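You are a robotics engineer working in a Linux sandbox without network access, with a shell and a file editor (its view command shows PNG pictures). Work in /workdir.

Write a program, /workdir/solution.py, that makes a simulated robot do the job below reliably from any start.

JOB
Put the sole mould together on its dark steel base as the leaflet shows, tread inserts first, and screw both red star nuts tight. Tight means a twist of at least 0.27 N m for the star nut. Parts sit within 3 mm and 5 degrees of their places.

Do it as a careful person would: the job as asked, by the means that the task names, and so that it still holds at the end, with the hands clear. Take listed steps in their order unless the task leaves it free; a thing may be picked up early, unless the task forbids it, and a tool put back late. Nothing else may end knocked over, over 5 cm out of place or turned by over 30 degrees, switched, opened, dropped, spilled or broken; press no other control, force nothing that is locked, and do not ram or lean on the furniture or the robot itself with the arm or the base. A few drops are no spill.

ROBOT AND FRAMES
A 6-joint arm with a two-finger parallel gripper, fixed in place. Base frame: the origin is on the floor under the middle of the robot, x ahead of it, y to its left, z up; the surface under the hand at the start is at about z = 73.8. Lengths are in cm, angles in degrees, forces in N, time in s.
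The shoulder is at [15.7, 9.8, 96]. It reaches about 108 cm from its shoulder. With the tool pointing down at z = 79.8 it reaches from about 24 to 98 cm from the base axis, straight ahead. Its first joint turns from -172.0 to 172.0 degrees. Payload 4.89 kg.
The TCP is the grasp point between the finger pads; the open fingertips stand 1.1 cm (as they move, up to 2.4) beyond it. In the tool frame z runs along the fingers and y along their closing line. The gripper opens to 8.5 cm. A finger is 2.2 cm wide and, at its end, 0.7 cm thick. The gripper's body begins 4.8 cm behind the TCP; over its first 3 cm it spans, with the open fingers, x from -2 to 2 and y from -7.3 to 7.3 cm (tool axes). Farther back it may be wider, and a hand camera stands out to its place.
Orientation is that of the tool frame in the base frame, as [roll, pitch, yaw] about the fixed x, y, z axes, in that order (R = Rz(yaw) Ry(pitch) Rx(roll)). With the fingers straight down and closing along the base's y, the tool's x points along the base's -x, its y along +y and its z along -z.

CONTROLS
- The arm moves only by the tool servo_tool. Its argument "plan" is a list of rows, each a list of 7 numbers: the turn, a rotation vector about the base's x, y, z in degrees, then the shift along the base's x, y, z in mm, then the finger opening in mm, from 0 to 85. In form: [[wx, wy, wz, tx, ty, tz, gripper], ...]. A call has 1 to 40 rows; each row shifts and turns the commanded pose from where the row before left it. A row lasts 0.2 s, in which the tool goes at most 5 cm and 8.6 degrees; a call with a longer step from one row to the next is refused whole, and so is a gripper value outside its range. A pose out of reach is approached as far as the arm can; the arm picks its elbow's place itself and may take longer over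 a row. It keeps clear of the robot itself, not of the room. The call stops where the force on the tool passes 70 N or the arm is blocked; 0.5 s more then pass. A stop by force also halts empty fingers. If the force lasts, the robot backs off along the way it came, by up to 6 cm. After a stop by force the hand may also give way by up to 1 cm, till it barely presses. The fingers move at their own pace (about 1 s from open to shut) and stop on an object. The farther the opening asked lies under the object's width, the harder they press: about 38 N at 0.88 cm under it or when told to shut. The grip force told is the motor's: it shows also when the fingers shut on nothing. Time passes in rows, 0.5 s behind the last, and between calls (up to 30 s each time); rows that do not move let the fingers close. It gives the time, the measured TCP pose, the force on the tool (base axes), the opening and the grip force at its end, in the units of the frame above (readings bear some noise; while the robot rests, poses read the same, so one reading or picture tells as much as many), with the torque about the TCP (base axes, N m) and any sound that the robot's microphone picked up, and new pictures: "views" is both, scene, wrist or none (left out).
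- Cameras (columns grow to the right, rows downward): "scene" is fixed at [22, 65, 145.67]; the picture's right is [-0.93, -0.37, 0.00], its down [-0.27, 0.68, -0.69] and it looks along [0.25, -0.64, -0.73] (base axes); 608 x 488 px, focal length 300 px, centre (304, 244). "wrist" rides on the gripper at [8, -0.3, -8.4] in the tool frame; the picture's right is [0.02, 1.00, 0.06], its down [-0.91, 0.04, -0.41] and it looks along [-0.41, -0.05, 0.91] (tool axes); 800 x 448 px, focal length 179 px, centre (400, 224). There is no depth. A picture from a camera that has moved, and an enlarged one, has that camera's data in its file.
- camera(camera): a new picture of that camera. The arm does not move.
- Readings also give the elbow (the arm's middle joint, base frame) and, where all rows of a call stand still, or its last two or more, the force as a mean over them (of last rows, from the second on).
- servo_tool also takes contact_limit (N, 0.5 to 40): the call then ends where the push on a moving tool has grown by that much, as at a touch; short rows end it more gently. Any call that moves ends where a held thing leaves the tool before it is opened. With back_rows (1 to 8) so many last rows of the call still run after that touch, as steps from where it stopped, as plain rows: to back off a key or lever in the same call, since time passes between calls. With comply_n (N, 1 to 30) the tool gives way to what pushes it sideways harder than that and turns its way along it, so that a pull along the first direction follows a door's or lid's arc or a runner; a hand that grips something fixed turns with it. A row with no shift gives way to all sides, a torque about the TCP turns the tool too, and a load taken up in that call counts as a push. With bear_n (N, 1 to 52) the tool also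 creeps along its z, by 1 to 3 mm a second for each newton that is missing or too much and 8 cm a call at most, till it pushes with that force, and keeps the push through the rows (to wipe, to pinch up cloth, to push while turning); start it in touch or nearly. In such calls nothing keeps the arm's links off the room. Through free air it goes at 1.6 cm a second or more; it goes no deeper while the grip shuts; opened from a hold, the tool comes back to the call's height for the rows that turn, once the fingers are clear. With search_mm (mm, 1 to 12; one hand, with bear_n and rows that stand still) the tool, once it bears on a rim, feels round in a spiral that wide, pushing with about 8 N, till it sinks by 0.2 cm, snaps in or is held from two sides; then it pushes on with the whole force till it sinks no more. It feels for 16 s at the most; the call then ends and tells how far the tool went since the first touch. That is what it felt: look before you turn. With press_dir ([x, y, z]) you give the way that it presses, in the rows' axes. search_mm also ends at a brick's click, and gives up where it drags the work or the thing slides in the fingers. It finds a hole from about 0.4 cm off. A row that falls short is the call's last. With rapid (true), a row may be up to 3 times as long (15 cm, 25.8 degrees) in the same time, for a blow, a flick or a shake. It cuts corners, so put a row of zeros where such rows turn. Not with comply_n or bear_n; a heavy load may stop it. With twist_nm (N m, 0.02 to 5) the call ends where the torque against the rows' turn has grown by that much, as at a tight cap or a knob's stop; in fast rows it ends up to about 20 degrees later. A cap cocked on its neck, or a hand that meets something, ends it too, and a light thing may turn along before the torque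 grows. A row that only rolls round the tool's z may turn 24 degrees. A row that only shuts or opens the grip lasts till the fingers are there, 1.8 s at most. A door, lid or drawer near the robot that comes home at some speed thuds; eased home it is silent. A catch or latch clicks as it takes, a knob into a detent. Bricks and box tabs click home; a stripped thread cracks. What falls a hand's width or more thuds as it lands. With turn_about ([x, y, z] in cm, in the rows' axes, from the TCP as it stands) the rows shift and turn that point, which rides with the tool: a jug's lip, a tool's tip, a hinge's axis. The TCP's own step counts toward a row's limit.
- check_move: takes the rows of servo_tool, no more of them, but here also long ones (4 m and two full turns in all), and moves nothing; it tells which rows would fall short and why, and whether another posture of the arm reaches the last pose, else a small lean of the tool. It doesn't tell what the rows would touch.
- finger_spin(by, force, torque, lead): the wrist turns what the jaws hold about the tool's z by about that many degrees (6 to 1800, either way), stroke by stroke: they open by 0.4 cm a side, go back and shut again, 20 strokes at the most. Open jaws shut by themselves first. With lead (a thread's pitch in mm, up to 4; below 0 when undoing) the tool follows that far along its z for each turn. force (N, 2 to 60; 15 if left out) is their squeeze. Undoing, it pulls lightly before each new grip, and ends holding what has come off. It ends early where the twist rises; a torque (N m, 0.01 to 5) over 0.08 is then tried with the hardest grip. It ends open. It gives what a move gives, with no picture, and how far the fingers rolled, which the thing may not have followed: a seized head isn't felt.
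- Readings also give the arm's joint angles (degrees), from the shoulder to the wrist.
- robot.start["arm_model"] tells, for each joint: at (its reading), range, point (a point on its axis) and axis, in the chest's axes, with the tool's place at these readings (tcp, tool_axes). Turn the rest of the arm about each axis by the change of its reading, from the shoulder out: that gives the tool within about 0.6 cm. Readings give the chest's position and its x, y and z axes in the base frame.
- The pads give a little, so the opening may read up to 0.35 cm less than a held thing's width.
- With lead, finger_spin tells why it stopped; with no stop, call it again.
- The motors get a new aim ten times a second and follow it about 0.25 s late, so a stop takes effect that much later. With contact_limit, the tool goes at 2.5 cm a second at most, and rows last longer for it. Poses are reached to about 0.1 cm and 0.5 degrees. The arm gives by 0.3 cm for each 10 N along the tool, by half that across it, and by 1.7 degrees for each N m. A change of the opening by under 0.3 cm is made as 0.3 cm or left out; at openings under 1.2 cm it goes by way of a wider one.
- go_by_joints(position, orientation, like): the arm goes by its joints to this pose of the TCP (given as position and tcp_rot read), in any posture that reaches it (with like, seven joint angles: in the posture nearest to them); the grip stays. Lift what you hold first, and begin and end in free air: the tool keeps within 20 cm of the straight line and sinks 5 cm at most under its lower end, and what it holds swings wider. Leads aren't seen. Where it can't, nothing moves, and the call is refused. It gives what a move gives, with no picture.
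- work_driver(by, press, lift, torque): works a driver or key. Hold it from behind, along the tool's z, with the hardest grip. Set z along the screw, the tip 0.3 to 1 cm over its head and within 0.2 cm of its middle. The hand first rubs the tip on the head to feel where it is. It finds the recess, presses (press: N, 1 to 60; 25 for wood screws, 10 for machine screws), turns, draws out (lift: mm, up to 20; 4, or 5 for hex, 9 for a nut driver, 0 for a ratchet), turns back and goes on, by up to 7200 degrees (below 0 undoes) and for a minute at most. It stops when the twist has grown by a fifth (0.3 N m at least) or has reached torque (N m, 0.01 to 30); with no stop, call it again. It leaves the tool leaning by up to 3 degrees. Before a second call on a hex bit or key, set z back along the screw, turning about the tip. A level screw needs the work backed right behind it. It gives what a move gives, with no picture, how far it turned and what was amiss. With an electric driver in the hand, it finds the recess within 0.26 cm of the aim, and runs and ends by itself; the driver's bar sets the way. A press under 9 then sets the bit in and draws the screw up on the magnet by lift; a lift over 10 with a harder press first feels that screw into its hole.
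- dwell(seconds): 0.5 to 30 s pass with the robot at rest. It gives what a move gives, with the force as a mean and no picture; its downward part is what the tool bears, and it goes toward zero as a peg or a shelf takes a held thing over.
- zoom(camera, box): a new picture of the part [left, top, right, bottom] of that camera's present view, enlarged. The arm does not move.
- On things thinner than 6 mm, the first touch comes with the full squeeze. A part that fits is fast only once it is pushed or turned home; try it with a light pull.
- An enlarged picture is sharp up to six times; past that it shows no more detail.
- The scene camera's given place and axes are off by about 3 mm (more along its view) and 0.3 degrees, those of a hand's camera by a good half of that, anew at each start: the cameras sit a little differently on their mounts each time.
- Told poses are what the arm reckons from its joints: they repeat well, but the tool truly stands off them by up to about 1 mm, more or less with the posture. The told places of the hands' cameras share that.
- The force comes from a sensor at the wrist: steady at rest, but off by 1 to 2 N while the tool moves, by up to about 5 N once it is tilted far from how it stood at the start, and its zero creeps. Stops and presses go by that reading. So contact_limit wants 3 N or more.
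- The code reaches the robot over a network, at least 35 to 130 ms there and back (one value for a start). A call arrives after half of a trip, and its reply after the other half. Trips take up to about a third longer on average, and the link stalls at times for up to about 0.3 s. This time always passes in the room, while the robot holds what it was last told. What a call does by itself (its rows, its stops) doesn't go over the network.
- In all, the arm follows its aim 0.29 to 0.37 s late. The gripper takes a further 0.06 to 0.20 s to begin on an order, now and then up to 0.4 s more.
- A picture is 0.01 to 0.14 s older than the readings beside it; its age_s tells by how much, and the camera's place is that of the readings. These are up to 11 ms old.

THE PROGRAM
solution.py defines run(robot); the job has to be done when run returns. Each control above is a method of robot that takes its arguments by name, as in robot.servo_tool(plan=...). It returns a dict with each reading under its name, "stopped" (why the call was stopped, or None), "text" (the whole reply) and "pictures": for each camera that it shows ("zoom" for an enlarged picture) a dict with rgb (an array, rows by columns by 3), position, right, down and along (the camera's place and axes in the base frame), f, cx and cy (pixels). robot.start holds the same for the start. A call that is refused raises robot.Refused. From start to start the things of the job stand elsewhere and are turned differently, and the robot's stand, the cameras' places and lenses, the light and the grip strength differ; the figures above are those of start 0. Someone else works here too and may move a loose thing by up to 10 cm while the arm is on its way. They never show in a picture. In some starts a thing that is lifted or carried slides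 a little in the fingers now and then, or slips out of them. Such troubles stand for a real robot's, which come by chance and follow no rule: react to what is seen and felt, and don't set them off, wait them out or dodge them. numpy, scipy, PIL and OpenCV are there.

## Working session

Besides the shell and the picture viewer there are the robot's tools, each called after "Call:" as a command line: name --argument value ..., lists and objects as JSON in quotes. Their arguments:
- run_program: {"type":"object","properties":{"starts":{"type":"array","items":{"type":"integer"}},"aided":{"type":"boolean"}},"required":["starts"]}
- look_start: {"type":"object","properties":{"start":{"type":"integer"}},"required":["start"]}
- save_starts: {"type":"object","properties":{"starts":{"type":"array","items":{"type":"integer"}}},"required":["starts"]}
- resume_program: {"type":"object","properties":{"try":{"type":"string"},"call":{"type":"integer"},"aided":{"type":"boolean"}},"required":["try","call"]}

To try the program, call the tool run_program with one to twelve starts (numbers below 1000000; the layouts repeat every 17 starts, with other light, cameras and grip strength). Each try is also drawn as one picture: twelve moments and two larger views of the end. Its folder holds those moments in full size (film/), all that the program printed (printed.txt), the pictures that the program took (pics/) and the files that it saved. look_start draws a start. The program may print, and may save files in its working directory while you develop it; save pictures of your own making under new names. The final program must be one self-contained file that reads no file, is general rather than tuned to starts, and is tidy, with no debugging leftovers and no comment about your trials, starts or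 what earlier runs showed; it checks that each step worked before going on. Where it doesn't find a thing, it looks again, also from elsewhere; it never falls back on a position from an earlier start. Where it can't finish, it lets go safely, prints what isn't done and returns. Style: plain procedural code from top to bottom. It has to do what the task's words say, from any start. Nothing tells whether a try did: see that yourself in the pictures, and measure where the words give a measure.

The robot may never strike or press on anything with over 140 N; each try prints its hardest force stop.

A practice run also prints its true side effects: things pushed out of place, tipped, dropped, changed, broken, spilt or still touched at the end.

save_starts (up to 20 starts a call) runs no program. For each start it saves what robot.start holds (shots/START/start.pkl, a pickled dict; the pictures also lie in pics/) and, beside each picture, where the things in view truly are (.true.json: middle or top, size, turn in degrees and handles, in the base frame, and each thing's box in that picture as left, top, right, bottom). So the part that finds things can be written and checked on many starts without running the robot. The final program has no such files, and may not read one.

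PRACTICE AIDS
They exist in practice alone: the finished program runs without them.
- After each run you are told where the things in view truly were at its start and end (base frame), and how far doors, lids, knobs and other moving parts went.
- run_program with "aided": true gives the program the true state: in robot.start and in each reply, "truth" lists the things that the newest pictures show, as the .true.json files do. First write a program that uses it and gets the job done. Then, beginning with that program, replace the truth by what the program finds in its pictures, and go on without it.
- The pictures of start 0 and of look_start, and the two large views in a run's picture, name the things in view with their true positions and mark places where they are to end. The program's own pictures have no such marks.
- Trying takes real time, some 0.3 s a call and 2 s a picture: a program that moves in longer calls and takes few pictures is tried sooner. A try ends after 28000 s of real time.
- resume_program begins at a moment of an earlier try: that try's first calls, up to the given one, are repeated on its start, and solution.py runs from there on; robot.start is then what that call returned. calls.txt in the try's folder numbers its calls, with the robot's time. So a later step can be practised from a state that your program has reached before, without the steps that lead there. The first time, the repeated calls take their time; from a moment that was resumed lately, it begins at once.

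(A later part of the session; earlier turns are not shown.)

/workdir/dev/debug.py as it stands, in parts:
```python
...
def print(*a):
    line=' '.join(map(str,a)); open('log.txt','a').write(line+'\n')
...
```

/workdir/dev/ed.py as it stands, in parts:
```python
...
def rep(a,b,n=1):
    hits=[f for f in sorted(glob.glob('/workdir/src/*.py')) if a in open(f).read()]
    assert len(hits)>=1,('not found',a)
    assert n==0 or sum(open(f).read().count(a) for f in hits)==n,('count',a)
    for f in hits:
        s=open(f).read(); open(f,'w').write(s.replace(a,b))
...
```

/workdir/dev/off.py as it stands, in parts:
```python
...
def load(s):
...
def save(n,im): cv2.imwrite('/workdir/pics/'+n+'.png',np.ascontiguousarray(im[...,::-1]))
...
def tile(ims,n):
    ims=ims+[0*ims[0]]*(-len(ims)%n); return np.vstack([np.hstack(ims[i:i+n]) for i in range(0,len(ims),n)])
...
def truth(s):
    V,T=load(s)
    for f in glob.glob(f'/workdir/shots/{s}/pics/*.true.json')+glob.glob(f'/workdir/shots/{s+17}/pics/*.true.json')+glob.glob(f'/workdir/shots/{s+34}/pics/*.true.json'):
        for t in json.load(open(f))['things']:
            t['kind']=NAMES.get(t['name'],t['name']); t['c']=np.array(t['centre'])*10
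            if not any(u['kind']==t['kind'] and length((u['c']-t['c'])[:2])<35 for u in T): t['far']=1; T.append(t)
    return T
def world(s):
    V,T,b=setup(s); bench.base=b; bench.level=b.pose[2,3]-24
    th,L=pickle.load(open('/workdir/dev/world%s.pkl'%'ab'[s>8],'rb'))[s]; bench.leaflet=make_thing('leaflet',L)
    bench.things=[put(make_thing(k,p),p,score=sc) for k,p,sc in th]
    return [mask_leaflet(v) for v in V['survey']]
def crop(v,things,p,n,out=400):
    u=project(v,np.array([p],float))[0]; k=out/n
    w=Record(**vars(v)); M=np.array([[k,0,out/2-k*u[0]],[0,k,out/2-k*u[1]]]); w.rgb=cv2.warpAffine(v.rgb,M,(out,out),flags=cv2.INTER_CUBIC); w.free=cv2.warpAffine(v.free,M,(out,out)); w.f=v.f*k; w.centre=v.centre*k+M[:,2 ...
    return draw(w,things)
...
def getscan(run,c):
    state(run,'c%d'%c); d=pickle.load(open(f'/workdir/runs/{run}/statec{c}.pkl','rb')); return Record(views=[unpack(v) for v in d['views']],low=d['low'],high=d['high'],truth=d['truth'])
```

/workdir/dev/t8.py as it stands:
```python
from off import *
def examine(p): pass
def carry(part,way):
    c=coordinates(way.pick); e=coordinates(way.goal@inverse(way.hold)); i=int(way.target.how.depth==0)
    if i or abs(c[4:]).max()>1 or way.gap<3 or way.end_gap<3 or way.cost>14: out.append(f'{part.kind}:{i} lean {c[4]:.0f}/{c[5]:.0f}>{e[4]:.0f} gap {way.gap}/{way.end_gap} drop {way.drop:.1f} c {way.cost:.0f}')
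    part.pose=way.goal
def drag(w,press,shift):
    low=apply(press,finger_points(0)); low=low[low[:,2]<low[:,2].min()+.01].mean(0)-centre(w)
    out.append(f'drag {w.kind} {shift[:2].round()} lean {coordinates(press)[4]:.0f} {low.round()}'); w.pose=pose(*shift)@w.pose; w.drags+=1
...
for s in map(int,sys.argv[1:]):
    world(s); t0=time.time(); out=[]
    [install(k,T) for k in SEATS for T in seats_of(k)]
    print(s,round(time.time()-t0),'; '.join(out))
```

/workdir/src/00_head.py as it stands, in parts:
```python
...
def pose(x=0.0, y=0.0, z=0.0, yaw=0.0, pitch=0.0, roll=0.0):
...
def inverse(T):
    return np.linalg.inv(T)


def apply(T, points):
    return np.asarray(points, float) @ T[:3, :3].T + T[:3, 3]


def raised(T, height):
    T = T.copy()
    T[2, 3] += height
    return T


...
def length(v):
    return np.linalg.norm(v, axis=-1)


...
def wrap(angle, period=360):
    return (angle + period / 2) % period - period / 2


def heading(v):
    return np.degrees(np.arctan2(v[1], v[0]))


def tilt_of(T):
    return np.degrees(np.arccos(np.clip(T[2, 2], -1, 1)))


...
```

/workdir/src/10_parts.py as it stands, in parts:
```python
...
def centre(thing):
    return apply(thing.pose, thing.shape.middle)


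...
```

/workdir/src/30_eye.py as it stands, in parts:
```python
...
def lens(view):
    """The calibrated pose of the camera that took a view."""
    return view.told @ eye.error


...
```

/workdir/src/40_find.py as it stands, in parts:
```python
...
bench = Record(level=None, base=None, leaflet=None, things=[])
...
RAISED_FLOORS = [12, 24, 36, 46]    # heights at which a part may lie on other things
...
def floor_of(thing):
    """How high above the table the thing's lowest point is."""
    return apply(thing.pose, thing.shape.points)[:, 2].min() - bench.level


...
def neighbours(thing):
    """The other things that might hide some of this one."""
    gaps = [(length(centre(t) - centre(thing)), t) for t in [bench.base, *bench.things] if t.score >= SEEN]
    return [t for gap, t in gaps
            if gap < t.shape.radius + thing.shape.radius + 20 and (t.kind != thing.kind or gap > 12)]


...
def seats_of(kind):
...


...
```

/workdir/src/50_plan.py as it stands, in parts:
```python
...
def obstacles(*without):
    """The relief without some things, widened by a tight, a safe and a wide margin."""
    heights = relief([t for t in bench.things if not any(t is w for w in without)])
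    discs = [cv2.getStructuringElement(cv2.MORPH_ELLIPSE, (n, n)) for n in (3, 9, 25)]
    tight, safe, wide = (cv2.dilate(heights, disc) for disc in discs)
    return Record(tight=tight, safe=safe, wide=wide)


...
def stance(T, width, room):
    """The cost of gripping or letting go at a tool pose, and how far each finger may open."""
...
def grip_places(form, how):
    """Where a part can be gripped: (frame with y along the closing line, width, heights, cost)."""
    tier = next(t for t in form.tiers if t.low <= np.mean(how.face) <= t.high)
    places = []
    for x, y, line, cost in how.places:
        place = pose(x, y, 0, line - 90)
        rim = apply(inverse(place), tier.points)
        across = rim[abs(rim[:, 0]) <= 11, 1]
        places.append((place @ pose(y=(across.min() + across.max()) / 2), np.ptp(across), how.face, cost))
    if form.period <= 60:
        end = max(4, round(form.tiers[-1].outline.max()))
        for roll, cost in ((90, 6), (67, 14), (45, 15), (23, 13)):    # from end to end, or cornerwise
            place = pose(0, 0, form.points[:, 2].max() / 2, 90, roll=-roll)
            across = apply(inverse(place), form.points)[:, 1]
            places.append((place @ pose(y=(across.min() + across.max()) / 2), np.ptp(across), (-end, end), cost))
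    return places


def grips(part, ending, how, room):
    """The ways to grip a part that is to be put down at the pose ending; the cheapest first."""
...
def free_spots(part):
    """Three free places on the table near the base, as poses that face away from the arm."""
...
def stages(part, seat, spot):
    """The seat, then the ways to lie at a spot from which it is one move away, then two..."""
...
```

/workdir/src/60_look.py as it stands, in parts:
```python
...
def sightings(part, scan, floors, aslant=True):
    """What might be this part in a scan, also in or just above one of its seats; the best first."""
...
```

```bash
cd /workdir && cat src/40_find.py; cat dev/debug.py dev/t24.py dev/t33.py dev/off.py dev/ed.py
```

```text
# ---------------------------------------------------------------- finding things

bench = Record(level=None, base=None, leaflet=None, things=[])
BENCH_LOW, BENCH_HIGH = np.array([200, -760]), np.array([1120, 760])
MAP_CORNER, MAP_SIZE = np.array([-200, -1000]), np.array([1500, 2000])
LARGE_KINDS = ["top plate", "rack", "orange wall", "green wall", "heel insert", "waist insert", "toe insert"]
SMALL_KINDS = ["star nut", "collar", "sprue bush", "size slug", "vent pin", "guide pin"]
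RAISED_FLOORS = [12, 24, 36, 46]    # heights at which a part may lie on other things
FAINT = 0.3    # the least score of a match that is worth a closer look
SEEN = 0.45    # the least score of a thing that counts as seen
CLEAR = 0.7    # below this score, a part is looked at again before it is gripped
SURE = 0.8     # below this score, a better match is still looked for


def relief(things):
    """A map of heights, 1 mm a cell, of the base, the leaflet and these things."""
    slabs = []
    for thing in [bench.base, *things]:
        for tier in thing.shape.tiers:
            points = apply(thing.pose, tier.points)
            outline = apply(thing.pose, at_height(tier.outline, tier.high))[:, :2]
            if abs(thing.pose[2, 2]) < 0.99:
                outline = cv2.convexHull(points[:, :2].astype(np.float32))[:, 0]
            slabs.append((points[:, 2].max(), outline))
    for y in range(6, 301, 6):
        strip = apply(bench.leaflet.pose, at_height(oblong(212, 26) + (0, y + 20), 0))
        slabs.append((apply(bench.leaflet.pose, [0, y, 0])[2], strip[:, :2]))
    heights = np.full(MAP_SIZE[::-1], bench.level, np.float32)
    for top, outline in sorted(slabs, key=lambda slab: slab[0]):
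        cv2.fillPoly(heights, [((outline - MAP_CORNER) * 8).astype(np.int32)], float(top), shift=3)
    return heights


def ground_at(heights, points):
    cells = np.clip(points[:, :2] - MAP_CORNER + 0.5, 0, MAP_SIZE - 1).astype(int)
    return heights[cells[:, 1], cells[:, 0]]


def floor_of(thing):
    """How high above the table the thing's lowest point is."""
    return apply(thing.pose, thing.shape.points)[:, 2].min() - bench.level


def lying(kind, rest):
    """The pose of a thing that lies at this pitch on the level 0, centred on the origin."""
    T = pose(pitch=rest) @ pose(*-SHAPES[kind].middle)
    return raised(T, -apply(T, SHAPES[kind].points)[:, 2].min())


def pattern(kind, rest):
    """The height, points and directions of the edges that a lying thing shows; and yaws to try."""
    form, T = SHAPES[kind], lying(kind, rest)
    if rest % 180:
        level = apply(T, form.middle)[2]
        outlines = [cv2.convexHull(apply(T, tier.points)[:, :2].astype(np.float32))[:, 0]
                    for tier in form.tiers]
    else:
        face = form.body.low if rest == 180 else form.body.high
        level = apply(T, [0, 0, face])[2]
        outlines = [form.body.outline] + [circle(r, x, y) for x, y, z, r, through in form.rings
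                                          if through or abs(z - face) < 1.5]
        outlines = [apply(T, at_height(outline, face))[:, :2] for outline in outlines]
    weights = np.sqrt([length(np.ptp(outline, axis=0)) for outline in outlines])
    edges = [resample(outline, int(n)) for outline, n in zip(outlines, 63 * weights / weights.sum())]
    points, directions = map(np.vstack, zip(*edges))
    yaws = np.arange(0, 360 if rest % 180 else form.period or 1, np.clip(90 / length(points).max(), 0.8, 10))
    return level, points, directions, yaws


def face_points(thing):
    """Points on the upper face of the thing's body, a little way in from its rim."""
    body = thing.shape.body
    height = (body.low + body.high + thing.pose[2, 2] * (body.high - body.low)) / 2
    return apply(thing.pose, at_height(body.rim + 3 * body.along[:, ::-1] * (-1, 1), height))


def best_views(views, thing, least=0.3):
    """The one or two views that show the thing best."""
    points = face_points(thing)
    shown = [(in_view(view, points).mean(), view) for view in views]
    shown.sort(key=lambda s: length(lens(s[1])[:3, 3] - points[0]) / (s[0] + 0.01))
    return [view for share, view in shown if share >= least][:2]


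def has_colour(thing, views):
    points = face_points(thing)
    rgb = np.vstack([sample(view.rgb, project(view, points))[in_view(view, points)] for view in views])
    weights = np.where(rgb.max(2) > GLARE, 0.15, 1)
    return np.average(coloured(rgb, thing.shape.colour), weights=weights) > 0.4


def neighbours(thing):
    """The other things that might hide some of this one."""
    gaps = [(length(centre(t) - centre(thing)), t) for t in [bench.base, *bench.things] if t.score >= SEEN]
    return [t for gap, t in gaps
            if gap < t.shape.radius + thing.shape.radius + 20 and (t.kind != thing.kind or gap > 12)]


def stands_plainly(thing):
    """Whether the thing stands flat on the table, or a guide pin in its rack."""
    floor = 4 if thing.kind == "guide pin" else 0
    return abs(floor_of(thing) - floor) < 2.5 and abs(wrap(tilt_of(thing.pose), 180)) < 2


def is_buried(thing):
    """Whether the thing would lie in the table or, if small, in a large thing that has no hole there."""
    at_seat = any(length((seat[:3, 3] - centre(thing))[:2]) < 8 for seat in seats_of(thing.kind))
    if thing.kind in LARGE_KINDS or at_seat or thing.kind == "guide pin" and stands_plainly(thing):
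        return floor_of(thing) < -4
    points = apply(thing.pose, thing.shape.body.points) + UP
    covered = hidden(points, centre(thing) + 5000 * UP, [bench.base, *things_of(*LARGE_KINDS)])
    return floor_of(thing) < -4 or covered.mean() > 0.15


def shows_other_face(thing, views):
    """Whether close views show the thing's blank face instead of its marked one, or the reverse."""
    if not thing.shape.mark or abs(thing.pose[2, 2]) < 0.7:
        return False
    x, y, half = thing.shape.mark
    upright, steps = thing.pose[2, 2] > 0, np.arange(-half, half, 0.25)
    points = apply(thing.pose, corners([x + steps, y + steps, [upright * thing.shape.body.high]]))
    contrasts = []
    for view in views:
        if view.f > 2.3 * length(lens(view)[:3, 3] - points[0]) and in_view(view, points).all():
            patch = sample(view.rgb, project(view, points).reshape(len(steps), -1)).astype(np.float32)
            detail = cv2.GaussianBlur(patch, (0, 0), 1) - cv2.GaussianBlur(patch, (0, 0), 4)
            contrasts.append(detail.std() / view.grain)
    return bool(contrasts) and (max(contrasts) > 2) != upright


def refit(thing, views):
    """The loose thing, fitted anew to the views; a wrong colour or face lowers its score."""
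    if not views or not has_colour(thing, views):
        return put(thing, thing.pose, score=0.0)
    level = abs(wrap(tilt_of(thing.pose), 180)) < 2
    best = fit(thing, views, RESTING if level else LOOSE, neighbours(thing))
    if level and best.score < SURE and not stands_plainly(thing):
        tilted = fit(thing, views, LOOSE, neighbours(thing))
        best = tilted if tilted.score > best.score + 0.07 else best
    best.score -= 0.35 * shows_other_face(best, views)
    return best


def guesses_by_edges(kind, scan, floors):
    """Where the edges of a thing that rests at one of these heights show: (share found, pose)."""
    form = SHAPES[kind]
    ground = relief([t for t in things_of(*LARGE_KINDS) if t.shape.radius > 0.8 * form.radius and t.kind != kind])
    known = [t for t in things_of(*SMALL_KINDS) if t.score >= 0.85 and t.kind != kind]
    guesses = []
    for rest in form.rests:
        level, points, directions, yaws = pattern(kind, rest)
        places = []
        for floor in floors:
            plan = make_plan(scan.views, bench.level + floor + level, scan.low, scan.high)
            for x, y, yaw, share in match(plan, points, directions, yaws, form.colour):
                guess = make_thing(kind, pose(x, y, bench.level + floor, yaw) @ lying(kind, rest))
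                under = np.percentile(ground_at(ground, face_points(guess)), 75 if floor else 25)
                taken = any(length(centre(t)[:2] - (x, y)) < t.shape.radius for t in known)
                if abs(under - bench.level - floor) < 5.5 and not (taken and kind in SMALL_KINDS):
                    places.append((share, guess.pose))
        guesses += sorted(places, key=lambda place: -place[0])[:2 + 4 * form.count + len(floors)]
    return guesses


def roughly_fitted(kind, scan, poses):
    """Things of this kind, fitted from poses that may be well off; the best first."""
    things = [make_thing(kind, T) for T in poses]
    span = min(6, SHAPES[kind].radius / 4 + 1)
    things = [fit(t, scan.views, (9, 9, 15, 15, 15, 9), neighbours(t), span) for t in things]
    return sorted((t for t in things if not is_buried(t)), key=lambda t: -t.score)


def guesses_aslant(kind, scan, hints):
    """Poses in which a thing may lean on others.

    They come from a coarse search of tilted planes; a small part is then also
    turned every way about the best matches and about the things given as hints.
    """
    form, half = SHAPES[kind], (scan.high - scan.low) / 2
    patterns = [(lying(kind, rest), *pattern(kind, rest)) for rest in form.rests]
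    guesses = []
    for pitch, roll in np.vstack([(0, 0), circle(16, n=6), circle(33, n=10)]):
        frame = pose(*scan.low + half, bench.level + 40, 0, pitch, roll)
        views = [Record(**{**vars(view), "told": inverse(frame) @ view.told}) for view in scan.views]
        reach = 30 + 1.2 * np.hypot(pitch, roll)
        for z in np.arange(-reach, reach + 7, 15):
            plan = make_plan(views, z, -half, half)
            for rested, level, points, directions, yaws in patterns:
                places = match(plan, points, directions, yaws[::1 + (len(yaws) > 60)], form.colour, 0.4)
                guesses += [(share, frame @ pose(x, y, z - level, yaw) @ rested) for x, y, yaw, share in places[:3]]
    guesses.sort(key=lambda guess: -guess[0])
    things = roughly_fitted(kind, scan, [T for _, T in guesses if -25 < floor_of(make_thing(kind, T)) < 75][:80])
    if kind in SMALL_KINDS:
        attitudes = product(range(0, 360, 40), (30, 60, 90, 120, 150), range(0, form.period or 1, 30))
        poses = [pose(*centre(t), yaw, pitch) @ pose(*-form.middle, spin)
                 for yaw, pitch, spin in attitudes for t in things[:1] + hints]
        things = things[:4] + roughly_fitted(kind, scan, poses)
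    return [t.pose for t in things[:10]]


def guesses_by_blue(scan):
    """The ways in which a vent pin could lie at each small blue patch."""
    size = tuple((scan.high - scan.low).astype(int).tolist())
    ground = cv2.dilate(relief(things_of(*LARGE_KINDS, "star nut", "collar")), np.ones((11, 11)))
    spots = []
    for view in scan.views:
        blue = coloured(cv2.GaussianBlur(view.rgb, (0, 0), 1.5), "blue") * view.free
        blue = (top_view(view, blue, bench.level + 14, scan.low, size) > 127).astype(np.uint8)
        for area, (x, y) in zip(*cv2.connectedComponentsWithStats(blue)[2:]):
            if 50 < area[4] < 500 and cv2.getRectSubPix(blue, (70, 70), (x, y)).sum() < 800:
                spot = np.r_[scan.low + (x, y), bench.level + 14]
                spots.append((spot, lens(view)[:3, 3] - spot))
    spots.sort(key=lambda s: length(s[1]))
    attitudes = [(0, 0), (180, 0)] + [(90, yaw) for yaw in range(0, 360, 30)]
    guesses = []
    for i, (spot, ray) in enumerate(spots):
        if all(length(spot - other) > 12 for other, _ in spots[:i]):
            top = ground_at(ground, spot[None])[0] - bench.level
            ways = [(0, *a) for a in attitudes]
            if top > 5:
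                ways += [(top - 8, 0, 0)] + [(top, *a) for a in attitudes]
            for floor, rest, yaw in ways:
                T = pose(0, 0, bench.level + floor, yaw) @ lying("vent pin", rest)
                rise = centre(make_thing("vent pin", T))[2] - spot[2]
                guesses.append((1, pose(*(spot + ray * rise / ray[2])[:2]) @ T))
    return guesses


def candidates(kind, scan, floors, expected=()):
    """What looks like this kind of thing, lying at one of these heights; the best first."""
    if kind == "vent pin":
        guesses = guesses_by_blue(scan)
    else:
        guesses = guesses_by_edges(kind, scan, floors)
    if kind == "guide pin":
        guesses += [(0.95, rack.pose @ pose(x, 0, 4)) for rack in things_of("rack") for x in RACK_SLOTS]
    found = []
    for share, T in guesses + [(1, T) for T in expected]:
        guess = make_thing(kind, T)
        thing = refit(guess, best_views(scan.views, guess))
        behind = apply(pose(roll=60) @ inverse(bench.leaflet.pose), centre(thing))[1] > 190
        strayed = max(0, abs(floor_of(thing) - floor_of(guess)) - 1.5)
        thing.score -= 0.7 * (1 - share) + 0.05 * strayed + 0.3 * (behind or is_buried(thing)) + 0.08 * (tilt_of(T) > 1)
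        if kind in SMALL_KINDS and floor_of(guess) > 5 and len(best_views(scan.views, thing, 0.9)) < 2:
            thing.score -= 0.25    # in a single view, a hole may pass for a round part
        found += [thing] * int(thing.score >= FAINT)
    return sorted(found, key=lambda thing: -thing.score)


def seats_of(kind):
    return [bench.base.pose @ pose(*place) for place in SEATS.get(kind, ())]


def things_of(*kinds):
    return [thing for thing in bench.things if thing.kind in kinds and thing.score >= SEEN]


def is_at(thing, T):
    near = length(centre(thing) - centre(put(thing, T))) < 2.2
    least = SURE if thing.kind == "size slug" else SEEN    # its hole alone looks much like the slug
    return thing.score >= least and near and distance_to(thing, T) < 2.2 + thing.shape.radius / 20


def adopt(new):
    """Enter a thing that was found, unless better matches have taken its place or its kind."""
    rivals = [t for t in things_of(*LARGE_KINDS, *SMALL_KINDS) if t.shape.radius < 3.2 * new.shape.radius
              and length((centre(new) - centre(t))[:2]) < min(25, new.shape.radius + 5)]
    kin = [t for t in things_of(new.kind) if not any(t is rival for rival in rivals)]
    if len(kin) == new.shape.count:
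        rivals.append(min(kin, key=lambda t: t.score + t.placed))
    if new.score < SEEN or any(t.placed or t.score > new.score - 0.03 for t in rivals):
        return
    for rival in rivals:
        rival.score = 0.0
    lost = [t for t in bench.things if t.kind == new.kind and t.score < SEEN]
    if lost:
        old = min(lost, key=lambda t: length(centre(t) - centre(new)))
        old.pose, old.score = new.pose, new.score
    else:
        bench.things.append(new)


def review(scan):
    """Check the known things against a new scan, and search it for the doubtful ones."""
    for thing in bench.things:
        best = best_views(scan.views, thing, 0.8)
        if best and not thing.placed and thing.score >= SEEN:
            again = refit(thing, best)
            thing.score = again.score
            thing.pose = again.pose if again.score >= SEEN else thing.pose
    for floors, kinds in product(([0], RAISED_FLOORS), (LARGE_KINDS, SMALL_KINDS)):
        found = []
        for kind in kinds:
            if sum(t.placed or t.score >= SURE for t in things_of(kind)) < SHAPES[kind].count:
                lost = [t.pose for t in bench.things if t.kind == kind and t.score < SEEN]
                found += candidates(kind, scan, floors, lost)
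        for new in sorted(found, key=lambda thing: -thing.score):
            adopt(new)


def find_leaflet(views):
    """The leaflet: its lower edge behind the base is found first, then its sides."""
    low = bench.base.pose[:2, 3] + (110, -122)
    plan = make_plan(views, bench.level + 5, low, low + (150, 244))
    line = np.c_[np.linspace(-120, 120, 63), np.zeros(63)]
    edges = match(plan, line, np.tile((1, 0), (63, 1)), np.arange(-110, -70, 0.3))[:40]
    edges = [e for i, e in enumerate(edges) if all(abs(e[0] - other[0]) > 5 for other in edges[:i])]
    guesses = [pose(x, y, bench.level + 5, yaw, roll=60) @ pose(along)
               for x, y, yaw, _ in edges for along in range(-140, 141, 8)]
    fits = [fit(make_thing("leaflet", T), views, (9, 9, 0.01, 0.01, 0.01, 5), span=7) for T in guesses]
    return max(fits, key=lambda leaflet: leaflet.score, default=None)


def mask_leaflet(view):
    board = apply(bench.leaflet.pose, at_height(resample(oblong(213, 145) + (0, 158), 400)[0], 0))
    board = board[apply(inverse(lens(view)), board)[:, 2] > 10]
    if len(board) > 2:
        cv2.fillConvexPoly(view.free, cv2.convexHull(project(view, board).astype(np.int32)), 0)
    return view



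import pickle, time, os, resource
np.set_printoptions(suppress=True, precision=2, linewidth=200)
CALLS=[0]; SHOTS=[0]; T0=[time.time(), time.process_time()]
DROP=[0]; TRUTH=[None]; DROPPED=[]; RNG=np.random.default_rng()
def arm_drop(part,goals):
    P=globals().get('DROPS',{})
    if not any(p is part for p in DROPPED) and RNG.random()<P.get(part.kind.split()[-1],P.get('all',0)):
        n=sum(len(between(A,B,32))-1 for A,B in zip([arm.aim]+goals,goals)); DROP[0]=int(RNG.integers(max(1,n//3),n+1)); print('   DROP',DROP[0],'of',n)
    DROPPED.append(part)
def snapshot():
    return dict(eye=vars(eye),arm=(arm.aim,arm.grip),calls=CALLS[0],level=bench.level,
        things=[{k:v for k,v in vars(t).items() if k!='shape'} for t in [bench.base,bench.leaflet,*bench.things]])
def dump_scan(scan):
    pickle.dump(dict(snapshot(),views=[pack(v) for v in scan.views],low=scan.low,high=scan.high,truth=TRUTH[0]),open('statec%d.pkl'%CALLS[0],'wb'))
    print('  scan c%d'%CALLS[0],(scan.low+scan.high)/2,'r',round((scan.high-scan.low)[0]/2))
class Counted:
    def __init__(s, r): s.r=r
    def __getattr__(s, n):
        f=getattr(s.r,n)
        if n in('start','Refused'): return f
        def g(**k):
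            assert time.time()-T0[0]<6500,'debug time limit'
            CALLS[0]+=1
            if DROP[0] and n=='servo_tool':
                i=min(DROP[0],len(k['plan'])-3,30); DROP[0]=0; w=min(85,opening()+7)
                f(plan=k['plan'][:i]+[p[:6]+[w] for p in k['plan'][i:i+3]]+[[0]*6+[w]]*2); CALLS[0]+=1
                r=f(plan=[[0]*6+[arm.grip]]); r['stopped']='practice drop'; arm.grip=max(arm.grip,10*r['gripper_width']-3) if 0 else arm.grip
            else: r=f(**k)
            if r.get('truth'): TRUTH[0]=r['truth']
            for line in r['text'].split('\n'):
                if 'sound' in line or 'thud' in line: print('   !!',CALLS[0],line[:200])
            if r.get('stopped') and 'contact_limit' not in k and 'bear_n' not in k and n=='servo_tool': print('   !! stopped',CALLS[0],r['stopped'])
            return r
        return g
def resume(robot):
    arm.robot=Counted(robot); T0[0]=time.time()
    if 'STATE' not in globals(): return 0
    import base64
    globals()['prepare']=lambda r: None
    st=pickle.loads(base64.b64decode(STATE)); vars(eye).update(st['eye']); arm.aim,arm.grip=st['arm']; CALLS[0]=st['calls']
    mk=lambda d: Record(**{'drags':0,**d},shape=SHAPES[d['kind']])
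    bench.level=st['level']; bench.base,bench.leaflet,*bench.things=map(mk,st['things'])
    if any(t.placed for t in things_of('top plate')):
        for k in list(SEATS)[:7]: SEATS[k]=[]
def checkpoint():
    done=sum(t.placed for t in bench.things); done=str(done)+'b'*os.path.exists('state%d.pkl'%done)
    pickle.dump(dict(done=done,eye=vars(eye),arm=(arm.aim,arm.grip),calls=CALLS[0],level=bench.level,
        things=[{k:v for k,v in vars(t).items() if k!='shape'} for t in [bench.base,bench.leaflet,*bench.things]]),open('state%s.pkl'%done,'wb'))
    print('== step',done,'calls',CALLS[0],'real %.0f cpu %.0f'%(time.time()-T0[0],time.process_time()-T0[1]),'MB',resource.getrusage(0).ru_maxrss//1000)
def extra():
    return [l for l in arm.reply['text'].split('\n') if l.split(':')[0] not in ('time','position','tcp_rot','contact_force','mean force','ft_torque','gripper_width','grip_force','joint angles','elbow','chest position','chest axes',"joints allow a turn about the tool's z of")]
def pack(view):
    d=dict(vars(view)); d['rgb']=cv2.imencode('.png',view.rgb)[1]; d['free']=cv2.imencode('.png',view.free)[1]; return d
def dump_world():
    print('world',len(bench.things),'leaflet %.2f'%bench.leaflet.score,'missing',[k for k in LARGE_KINDS+SMALL_KINDS if len(things_of(k))<SHAPES[k].count],'odd',[(t.kind,round(tilt_of(t.pose)),round(floor_of(t))) for t in bench.things if tilt_of(t.pose)>3 or abs(floor_of(t))>2.5 and t.kind!='guide pin'],'min score %.2f'%min(t.score for t in bench.things))
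def shot(name,views,things):
    for view in views:
        im=view.rgb.copy()
        for t in things:
            P=model_edges(t,view)[0]
            if len(P):
                for u in project(view,P): cv2.circle(im,tuple(np.round(u*16).astype(int).tolist()),16,(0,255,0),-1,cv2.LINE_AA,4)
        im[cv2.morphologyEx(view.free,cv2.MORPH_GRADIENT,np.ones((2,2)))>0]=(255,0,255)
        n='d%03d_%s_%s'%(SHOTS[0],name,things[0].kind.replace(' ','') if things else 'none'); SHOTS[0]+=1
        cv2.putText(im,n,(8,22),0,.7,(255,255,0),2); cv2.imwrite(n+'.jpg',im[...,::-1])
        d=dict(vars(view)); d['rgb']=cv2.imencode('.png',view.rgb)[1]; d['free']=cv2.imencode('.png',view.free)[1]
        pickle.dump(dict(view=d,things=[(t.kind,t.pose) for t in things],error=eye.error,hold=arm.hold,width=opening()),open(n+'.pkl','wb'))
LOG=[]; _print=print
def print(*a):
    line=' '.join(map(str,a)); open('log.txt','a').write(line+'\n')
    if (line.startswith(('Stopped','The mould','END')) or 'trying again' in line and 'practice drop' not in line) and line not in LOG: _print(line[:110]); LOG.append(line)
def finish():
    print('END calls',CALLS[0],'real %.0f cpu %.0f'%(time.time()-T0[0],time.process_time()-T0[1]),'MB',resource.getrusage(0).ru_maxrss//1000)

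_install=install
def install(kind,seat):
    try: _install(kind,seat)
    except Trouble as e:
        if 'DROPS' not in globals() or kind not in ('vent pin','sprue bush','size slug','guide pin'): raise
        print('Stopped FAILED',kind,e,'calls',CALLS[0])
        p=min([t for t in bench.things if t.kind==kind and not t.placed],key=lambda t:t.score); p.pose,p.score,p.placed,p.fake=seat,1,True,1
_inspect=inspect
def inspect(parts): return _inspect([p for p in parts if not hasattr(p,'fake')])
from off import *
def show(way): 
    print(way and ('cost %.1f'%way.cost,coordinates(way.pick),round(way.width),way.gap,coordinates(way.goal@inverse(way.hold)),way.target.how.depth))
ims=[]
for a in sys.argv[1:]:
    run,c,kind=a.split(':'); kind=[k for k in SEATS if kind in k][0]
    sc=getscan(run,int(c)); P=min([t for t in bench.things if t.kind==kind and not t.placed],key=lambda t:length(centre(t)[:2]-(sc.low+sc.high)/2)); t0=time.time()
    F=sightings(P,sc,[0]+RAISED_FLOORS,True); print(a,round(time.time()-t0),[(round(float(f.score),2),round(tilt_of(f.pose)),round(floor_of(f))) for f in F[:1]+[f for f in F if distance_to(f,F[0].pose)>5][:3]])
    P.pose,P.score=F[0].pose,F[0].score; ims+=[crop(v,F[:1],centre(P),int(v.f/length(lens(v)[:3,3]-centre(P))*(2.4*P.shape.radius+50))) for v in sc.views]
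    seat=[S for S in seats_of(kind) if not placed_at(kind,S)][0]; t0=time.time(); show(first_plan(P,seat)); print('  plan s',round(time.time()-t0),[(t.kind,centre(t).round().tolist()) for t in neighbours(P) if not t.placed])
save('t',tile(ims,4))
from off import *
for a in sys.argv[1:]:
    run,c,kind=a.split(':'); kind=[k for k in SEATS if kind in k][0]
    sc=getscan(run,int(c)); P=min([t for t in bench.things if t.kind==kind and not t.placed],key=lambda t:t.score if (sc.high-sc.low)[0]>200 else length(centre(t)[:2]-(sc.low+sc.high)/2)); t0=time.time()
    F=sightings(P,sc,[0]+RAISED_FLOORS,(sc.high-sc.low)[0]<700); G=[]
    for f in F:
        if all(distance_to(f,g.pose)>5 for g in G): G.append(f)
    print(a,round(time.time()-t0),[(round(float(f.score),2),round(tilt_of(f.pose)),round(floor_of(f)),centre(f)[:2].round().tolist()) for f in G[:4]],[bool(is_at(f,S)) for f in G[:1] for S in seats_of(kind)])
import glob,pickle,time,sys,os
os.environ['OPENBLAS_NUM_THREADS']='1'
for f in sorted(glob.glob('/workdir/src/*.py')): exec(compile(open(f).read(),f,'exec'))
exec(open('/workdir/dev/debug.py').read()); print=_print
np.set_printoptions(suppress=True,precision=2,linewidth=170)
NAMES={'toe tread insert':'toe insert','waist tread insert':'waist insert','heel tread insert':'heel insert','copper size slug':'size slug','green dotted mould wall':'green wall','orange dotted mould wall':'orange wall','mould top plate':'top plate','clamp collar':'collar','mould leaflet':'leaflet'}
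def load(s):
    L=pickle.load(open(glob.glob(f'/workdir/runs/00[89]_start{s}/log.pkl')[0],'rb')); V={}; T=[]; eye.error=np.eye(4)
    for v in L:
        for t in v['truth'] or []:
            t['kind']=NAMES.get(t['name'],t['name']); t['c']=np.array(t['centre'])*10
            if not any(u['kind']==t['kind'] and length(u['c']-t['c'])<10 for u in T): T.append(t)
        if 'rgb' in v:
            arm.at=v['at']; arm.reply={'gripper_width':v['width']/10}; V.setdefault(v['name'],[]).append(make_view(v))
    return V,T
def save(n,im): cv2.imwrite('/workdir/pics/'+n+'.png',np.ascontiguousarray(im[...,::-1]))
def draw(view,things,others=()):
    im=view.rgb.copy()
    for t in things:
        P=model_edges(t,view)[0]
        if len(P):
            for u in project(view,P): cv2.circle(im,tuple(np.round(u*16).astype(int)),12,(0,255,0),-1,cv2.LINE_AA,4)
    im[cv2.morphologyEx(view.free,cv2.MORPH_GRADIENT,np.ones((2,2)))>0]=(255,0,255)
    return im
def tile(ims,n):
    ims=ims+[0*ims[0]]*(-len(ims)%n); return np.vstack([np.hstack(ims[i:i+n]) for i in range(0,len(ims),n)])
def setup(s):
    V,T=load(s); B,eye.error=pickle.load(open('/workdir/dev/bases.pkl','rb'))[s]
    return V,T,put(make_thing('base',B),B,score=1)
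import json
def truth(s):
    V,T=load(s)
    for f in glob.glob(f'/workdir/shots/{s}/pics/*.true.json')+glob.glob(f'/workdir/shots/{s+17}/pics/*.true.json')+glob.glob(f'/workdir/shots/{s+34}/pics/*.true.json'):
        for t in json.load(open(f))['things']:
            t['kind']=NAMES.get(t['name'],t['name']); t['c']=np.array(t['centre'])*10
            if not any(u['kind']==t['kind'] and length((u['c']-t['c'])[:2])<35 for u in T): t['far']=1; T.append(t)
    return T
def world(s):
    V,T,b=setup(s); bench.base=b; bench.level=b.pose[2,3]-24
    th,L=pickle.load(open('/workdir/dev/world%s.pkl'%'ab'[s>8],'rb'))[s]; bench.leaflet=make_thing('leaflet',L)
    bench.things=[put(make_thing(k,p),p,score=sc) for k,p,sc in th]
    return [mask_leaflet(v) for v in V['survey']]
def crop(v,things,p,n,out=400):
    u=project(v,np.array([p],float))[0]; k=out/n
    w=Record(**vars(v)); M=np.array([[k,0,out/2-k*u[0]],[0,k,out/2-k*u[1]]]); w.rgb=cv2.warpAffine(v.rgb,M,(out,out),flags=cv2.INTER_CUBIC); w.free=cv2.warpAffine(v.free,M,(out,out)); w.f=v.f*k; w.centre=v.centre*k+M[:,2]
    return draw(w,things)
def unpack(d):
    d=dict(d); d['rgb']=cv2.imdecode(d['rgb'],1); d['free']=cv2.imdecode(d['free'],0); return Record(**d)
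def state(run,step):
    st=pickle.load(open(f'/workdir/runs/{run}/state{step}.pkl','rb')); vars(eye).update(st['eye']); arm.aim,arm.grip=st['arm']; arm.at=arm.aim.copy(); arm.reply={'gripper_width':arm.grip/10}
    mk=lambda d: Record(**{'drags':0,**d},shape=SHAPES[d['kind']]); bench.level=st['level']; bench.base,bench.leaflet,*bench.things=map(mk,st['things'])
def getshot(run,n):
    d=pickle.load(open(glob.glob(f'/workdir/runs/{run}/d{n:03d}*.pkl')[0],'rb')); return unpack(d['view']),[make_thing(k,p) for k,p in d['things']],d
def surveyed(run,i=0):
    fs=sorted(glob.glob(f'/workdir/runs/{run}/survey*.pkl'),key=lambda f:int(f.split('survey')[-1][:-4]))
    return [unpack(d) for d in pickle.load(open(fs[i],'rb'))]
def hsv(t,v):
    P=face_points(t); P=P[in_view(v,P)]; c=sample(v.rgb,project(v,P)); return np.median(cv2.cvtColor(c.astype(np.float32),cv2.COLOR_RGB2HSV)[:,0],0)
def getscan(run,c):
    state(run,'c%d'%c); d=pickle.load(open(f'/workdir/runs/{run}/statec{c}.pkl','rb')); return Record(views=[unpack(v) for v in d['views']],low=d['low'],high=d['high'],truth=d['truth'])
import glob
def rep(a,b,n=1):
    hits=[f for f in sorted(glob.glob('/workdir/src/*.py')) if a in open(f).read()]
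    assert len(hits)>=1,('not found',a)
    assert n==0 or sum(open(f).read().count(a) for f in hits)==n,('count',a)
    for f in hits:
        s=open(f).read(); open(f,'w').write(s.replace(a,b))
def fn(name,text):
    import re
    for f in sorted(glob.glob('/workdir/src/*.py')):
        s=open(f).read(); m=re.search(r'^def %s\(.*?(?=^\S|\Z)'%name,s,re.S|re.M)
        if m:
            tail='\n\n' if m.end()==len(s) else '\n\n\n'
            open(f,'w').write(s[:m.start()]+(text.strip('\n')+tail if text else '')+s[m.end():]); return
    raise Exception('no '+name)
```

```bash
cd /workdir/dev && cat > t40.py <<'E'
from off import *
run,c,kind='024_start38',358,'size slug'
sc=getscan(run,c); P=[t for t in bench.things if t.kind==kind][0]
if not os.path.exists('t40.pkl'):
    F=sightings(P,sc,[0]+RAISED_FLOORS,True); pickle.dump((F[0].pose,F[0].score),open('t40.pkl','wb'))
P.pose,P.score=pickle.load(open('t40.pkl','rb'))
print('in base',apply(inverse(bench.base.pose),centre(P)),'axis',P.pose[:3,2]@bench.base.pose[:3,:3],floor_of(P),P.score)
for t in neighbours(P): print(t.kind,apply(inverse(bench.base.pose),centre(t)))
save('t',tile([crop(v,[P],centre(P),int(v.f/length(lens(v)[:3,3]-centre(P))*90)) for v in sc.views],2))
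seat=seats_of(kind)[0]; spot=next(free_spots(P)); room=obstacles(P)
for target in stages(P,seat,spot):
    ending=raised(target.poses[0],-target.floor); W=grips(P,ending,target.how,room)
    print('target tilt',round(tilt_of(target.poses[0])),'depth',target.how.depth,'ways',len(W),'stance ok',sum(stance(w.pick,w.width,room)[0]<np.inf for w in W))
    print(sorted({(round(wrap(heading(w.pick[:,1])-heading(bench.base.pose[:,0]),180)),round(w.width)) for w in W}))
E
time python t40.py; python t33.py 024_start42:844:collar 024_start42:823:collar
```

```text
in base [144.43  38.13 -16.45] axis [ 0.83  0.55 -0.06] -0.7814988059292318 0.8430769230769232
base [ -0.   0. -12.]
green wall [ 62.39 124.33 -17.39]
target tilt 0 depth 9 ways 0 stance ok 0
[]
target tilt 0 depth 0 ways 0 stance ok 0
[]
target tilt 90 depth 0 ways 0 stance ok 0
[]
024_start42:844:collar 4 [(0.52, 84, 24, [493.0, 60.0]), (0.44, 69, -4, [641.0, -184.0])] [False, False]
024_start42:823:collar 5 [(0.9, 90, -1, [637.0, -185.0]), (0.89, 90, -1, [637.0, -185.0])] [False, False]
real	0m7.057s
user	0m6.824s
sys	0m0.216s
```

View /workdir/pics/t.png

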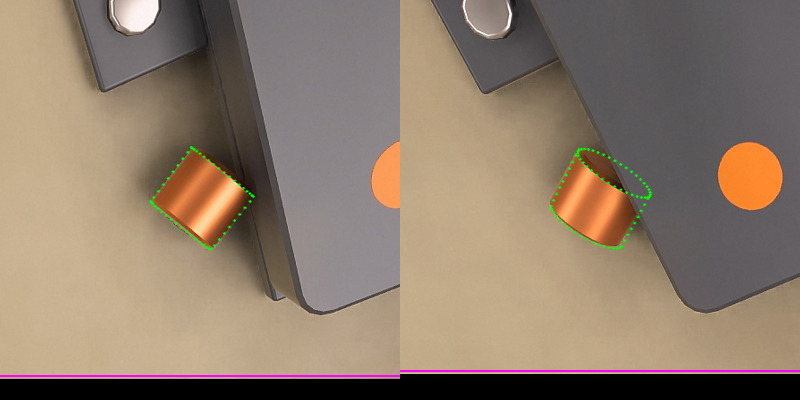

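```bash
cd /workdir/dev && cat > e.py <<'E'
from ed import *
rep('''        end = max(4, round(form.tiers[-1].outline.max()))
        for roll, cost in ((90, 6), (67, 14), (45, 15), (23, 13)):    # from end to end, or cornerwise
            place = pose(0, 0, form.points[:, 2].max() / 2, 90, roll=-roll)
            across = apply(inverse(place), form.points)[:, 1]
            places.append((place @ pose(y=(across.min() + across.max()) / 2), np.ptp(across), (-end, end), cost))
''','''        for turn, cost in ((0, 6), (23, 8), (45, 9), (67, 7)):    # from end to end, or cornerwise
            place = pose(0, 0, form.points[:, 2].max() / 2, 90, roll=-90) @ pose(yaw=turn)
            across = apply(inverse(place), form.points)[:, 1]
            end = 2 if turn else max(4, round(form.tiers[-1].outline.max()))
            places.append((place @ pose(y=(across.min() + across.max()) / 2), np.ptp(across), (-end, end), cost))
''')
E
python e.py; python t40.py; python t24.py 024_start38:358:slug
```

```text
in base [144.43  38.13 -16.45] axis [ 0.83  0.55 -0.06] -0.7814988059292318 0.8430769230769232
base [ -0.   0. -12.]
green wall [ 62.39 124.33 -17.39]
target tilt 0 depth 9 ways 0 stance ok 0
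[]
target tilt 0 depth 0 ways 0 stance ok 0
[]
target tilt 90 depth 0 ways 480 stance ok 18
[(-79, 20), (56, 18), (57, 18), (79, 21)]
024_start38:358:slug 0 [(0.84, 93, -1), (0.65, 88, 0), (0.46, 0, 0), (0.4, 90, 1)]
('cost 25.7', array([ 617.71, -275.05,  769.79,  -86.06,   -0.  ,    0.  ]), 20, 3, array([ 626.77, -371.14,  770.56,  -97.22,   -3.45,    0.81]), 0)
  plan s 5 [('base', [596.0, -120.0, 753.0]), ('green wall', [712.0, -197.0, 747.0])]
```

```bash
cd /workdir/dev && (python t8.py 0 1 2 3 4 5 6 7 8 > /tmp/a.txt 2>&1 & python t8.py 9 10 11 12 13 14 15 16 > /tmp/b.txt 2>&1; wait); cut -c1-220 /tmp/a.txt /tmp/b.txt | tail -50
```

```text
0 23 drag heel insert [-6. 34.] lean -30 [-0.  0.  5.]; heel insert:1 lean -10/-0>-10 gap 6/6 drop 0.0 c 7; sprue bush:0 lean -20/0>-20 gap 6/6 drop 0.3 c 10
1 5 heel insert:0 lean 10/-0>10 gap 6/3 drop 0.0 c 11; drag orange wall [-12. -33.] lean 0 [ 0. -0.  7.]
size slug: there is no room to grip it; trying again
size slug: there is no room to grip it; trying again
size slug: there is no room to grip it; trying again
size slug: there is no room to grip it; trying again
size slug: there is no room to grip it; trying again
size slug: there is no room to grip it; trying again
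size slug: there is no room to grip it; trying again
size slug: there is no room to grip it; trying again
size slug: there is no room to grip it; trying again
size slug: there is no room to grip it; trying again
size slug: there is no room to grip it; trying again
Traceback (most recent call last):
  File "/workdir/dev/t8.py", line 13, in <module>
    [install(k,T) for k in SEATS for T in seats_of(k)]
     ~~~~~~~^^^^^
  File "<string>", line 79, in install
  File "/workdir/src/70_act.py", line 241, in install
    raise Trouble(f"the {kind} could not be put in its seat")
off.Trouble: the size slug could not be put in its seat
9 5 green wall:0 lean 10/0>10 gap 6/6 drop 5.1 c 13; collar:0 lean 10/0>10 gap 6/6 drop 0.0 c 7
10 28 drag waist insert [  19. -108.] lean -20 [0. 0. 5.]; waist insert:0 lean -10/0>-10 gap 6/6 drop 0.0 c 11; vent pin:0 lean -10/0>-10 gap 3/6 drop 0.0 c 10; star nut:1 lean -20/0>-20 gap 6/6 drop 0.0 c 9
11 5 guide pin:0 lean -10/0>-10 gap 6/6 drop 0.0 c 8
12 5 waist insert:0 lean -10/0>-10 gap 6/6 drop 0.0 c 11
13 11 vent pin:1 lean 53/0>-37 gap 6/6 drop 2.3 c 23; vent pin:0 lean 37/0>-53 gap 6/6 drop 3.7 c 22; collar:0 lean -30/0>-30 gap 6/6 drop 0.0 c 14
14 8 drag waist insert [-17.  30.] lean -20 [0. 0. 5.]
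15 14 heel insert:1 lean -10/-0>-10 gap 6/6 drop 0.0 c 10; guide pin:0 lean -10/0>-10 gap 6/6 drop 0.0 c 5; vent pin:1 lean -0/0>-30 gap 3/6 drop 0.0 c 16; vent pin:0 lean 37/-0>-53 gap 6/6 drop 3.7 c 23
size slug: there is no room to grip it; trying again
size slug: there is no room to grip it; trying again
size slug: there is no room to grip it; trying again
size slug: there is no room to grip it; trying again
size slug: there is no room to grip it; trying again
size slug: there is no room to grip it; trying again
size slug: there is no room to grip it; trying again
size slug: there is no room to grip it; trying again
size slug: there is no room to grip it; trying again
size slug: there is no room to grip it; trying again
size slug: there is no room to grip it; trying again
Traceback (most recent call last):
  File "/workdir/dev/t8.py", line 13, in <module>
    [install(k,T) for k in SEATS for T in seats_of(k)]
     ~~~~~~~^^^^^
  File "<string>", line 79, in install
  File "/workdir/src/70_act.py", line 241, in install
    raise Trouble(f"the {kind} could not be put in its seat")
off.Trouble: the size slug could not be put in its seat
```

```bash
cd /workdir/dev && cat t8.py; cat > t41.py <<'E'
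from off import *
for s in (2,16):
    world(s); P=[t for t in bench.things if t.kind=='size slug'][0]
    print(s,centre(P),tilt_of(P.pose),floor_of(P),P.score,[(t.kind,(centre(t)-centre(P)).round()) for t in neighbours(P)])
    print([ (t['c']) for t in truth(s) if t['kind']=='size slug'])
E
python t41.py
```

```text
from off import *
def examine(p): pass
def carry(part,way):
    c=coordinates(way.pick); e=coordinates(way.goal@inverse(way.hold)); i=int(way.target.how.depth==0)
    if i or abs(c[4:]).max()>1 or way.gap<3 or way.end_gap<3 or way.cost>14: out.append(f'{part.kind}:{i} lean {c[4]:.0f}/{c[5]:.0f}>{e[4]:.0f} gap {way.gap}/{way.end_gap} drop {way.drop:.1f} c {way.cost:.0f}')
    part.pose=way.goal
def drag(w,press,shift):
    low=apply(press,finger_points(0)); low=low[low[:,2]<low[:,2].min()+.01].mean(0)-centre(w)
    out.append(f'drag {w.kind} {shift[:2].round()} lean {coordinates(press)[4]:.0f} {low.round()}'); w.pose=pose(*shift)@w.pose; w.drags+=1
import off; off.carry=carry; off.drag=drag; off.examine=off.recover=examine
for s in map(int,sys.argv[1:]):
    world(s); t0=time.time(); out=[]
    [install(k,T) for k in SEATS for T in seats_of(k)]
    print(s,round(time.time()-t0),'; '.join(out))
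2 [ 692.53 -347.96  750.69] 0.00030100818804826973 0.1418930773226066 0.7465753424657534 []
[array([ 694., -348.,  751.])]
16 [739.61 226.95 740.29] 0.0008780998655259361 -0.01497215361405324 0.7323943661971831 [('rack', array([-30.,  48.,   8.]))]
[array([737., 225., 741.])]
```

```bash
cd /workdir && grep -h "inspect size slug" runs/02[1-4]*/log.txt | awk '{print $4}' | sort | tr '\n' ' '; echo; for k in "heel insert" "toe insert" "waist insert" "guide pin" "vent pin" "sprue bush" "top plate" "star nut" "orange wall" "green wall"; do echo -n "$k: "; grep -h "inspect $k" runs/02[2-4]*/log.txt | awk '{print $4}' | sort | head -8| tr '\n' ' '; echo; done; grep -h "inspect collar" runs/02[2-4]*/log.txt | awk '{print $3}' | sort | head -8| tr '\n' ' '; cd dev; sed -i 's/    part.pose=way.goal/    part.pose=way.goal; part.score=.9/' t8.py; (python t8.py 2 3 4 5 > /tmp/a.txt 2>&1 & python t8.py 6 7 8 16 > /tmp/b.txt 2>&1; wait); cut -c1-220 /tmp/a.txt /tmp/b.txt | tail -50
```

```text
0.55 0.58 0.77 0.78 0.78 0.78 0.8 0.8 0.8 0.81 0.81 0.82 0.82 0.83 0.83 0.85 0.85 0.85 0.86 0.86 0.87 0.87 0.88 0.88 0.88 0.88 0.89 0.9 0.9 0.92 0.92 0.92 0.97 
heel insert: 0.85 0.87 0.89 0.9 0.9 0.93 0.93 0.94 
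toe insert: 0.84 0.84 0.85 0.88 0.88 0.89 0.9 0.91 
waist insert: 0.84 0.84 0.84 0.84 0.84 0.84 0.85 0.85 
guide pin: 0.61 0.66 0.67 0.68 0.7 0.73 0.74 0.75 
vent pin: 0.77 0.82 0.87 0.89 0.89 0.9 0.9 0.91 
sprue bush: 0.83 0.84 0.86 0.88 0.89 0.89 0.9 0.91 
top plate: 0.67 0.7 0.79 0.8 0.81 0.82 0.82 0.82 
star nut: 0.79 0.79 0.79 0.8 0.8 0.8 0.81 0.81 
orange wall: 0.71 0.72 0.73 0.74 0.75 0.75 0.75 0.81 
green wall: 0.78 0.81 0.86 0.87 0.87 0.88 0.88 0.89 
0.74 0.77 0.79 0.82 0.82 0.84 0.87 0.88 2 6 drag toe insert [  38. -103.] lean 10 [ 0. -0.  5.]; drag green wall [-103.  -38.] lean 0 [ 0. -0.  7.]
3 33 drag waist insert [-66.  24.] lean -20 [0. 0. 5.]; waist insert:0 lean -0/0>0 gap 6/1.6 drop 0.0 c 11; vent pin:1 lean -0/-0>0 gap 6/6 drop 0.0 c 3; vent pin:0 lean 37/0>-53 gap 6/6 drop 3.7 c 22
4 6 vent pin:1 lean -0/-0>4 gap 6/6 drop 0.0 c 3
5 25 drag toe insert [ 0. 70.] lean -0 [-0.  0.  5.]; collar:0 lean -30/0>-30 gap 6/6 drop 0.0 c 14
6 12 drag toe insert [ -6. -34.] lean -20 [ 0. -0.  5.]; vent pin:1 lean 53/0>-37 gap 6/6 drop 2.3 c 23; vent pin:0 lean 45/-0>-45 gap 6/6 drop 4.0 c 23
7 6 vent pin:1 lean 0/0>-1 gap 6/6 drop 0.0 c 3
8 10 drag orange wall [-69. -12.] lean -0 [-0. -0.  7.]
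16 6 size slug:0 lean -10/-0>-10 gap 3/6 drop 4.7 c 12
```

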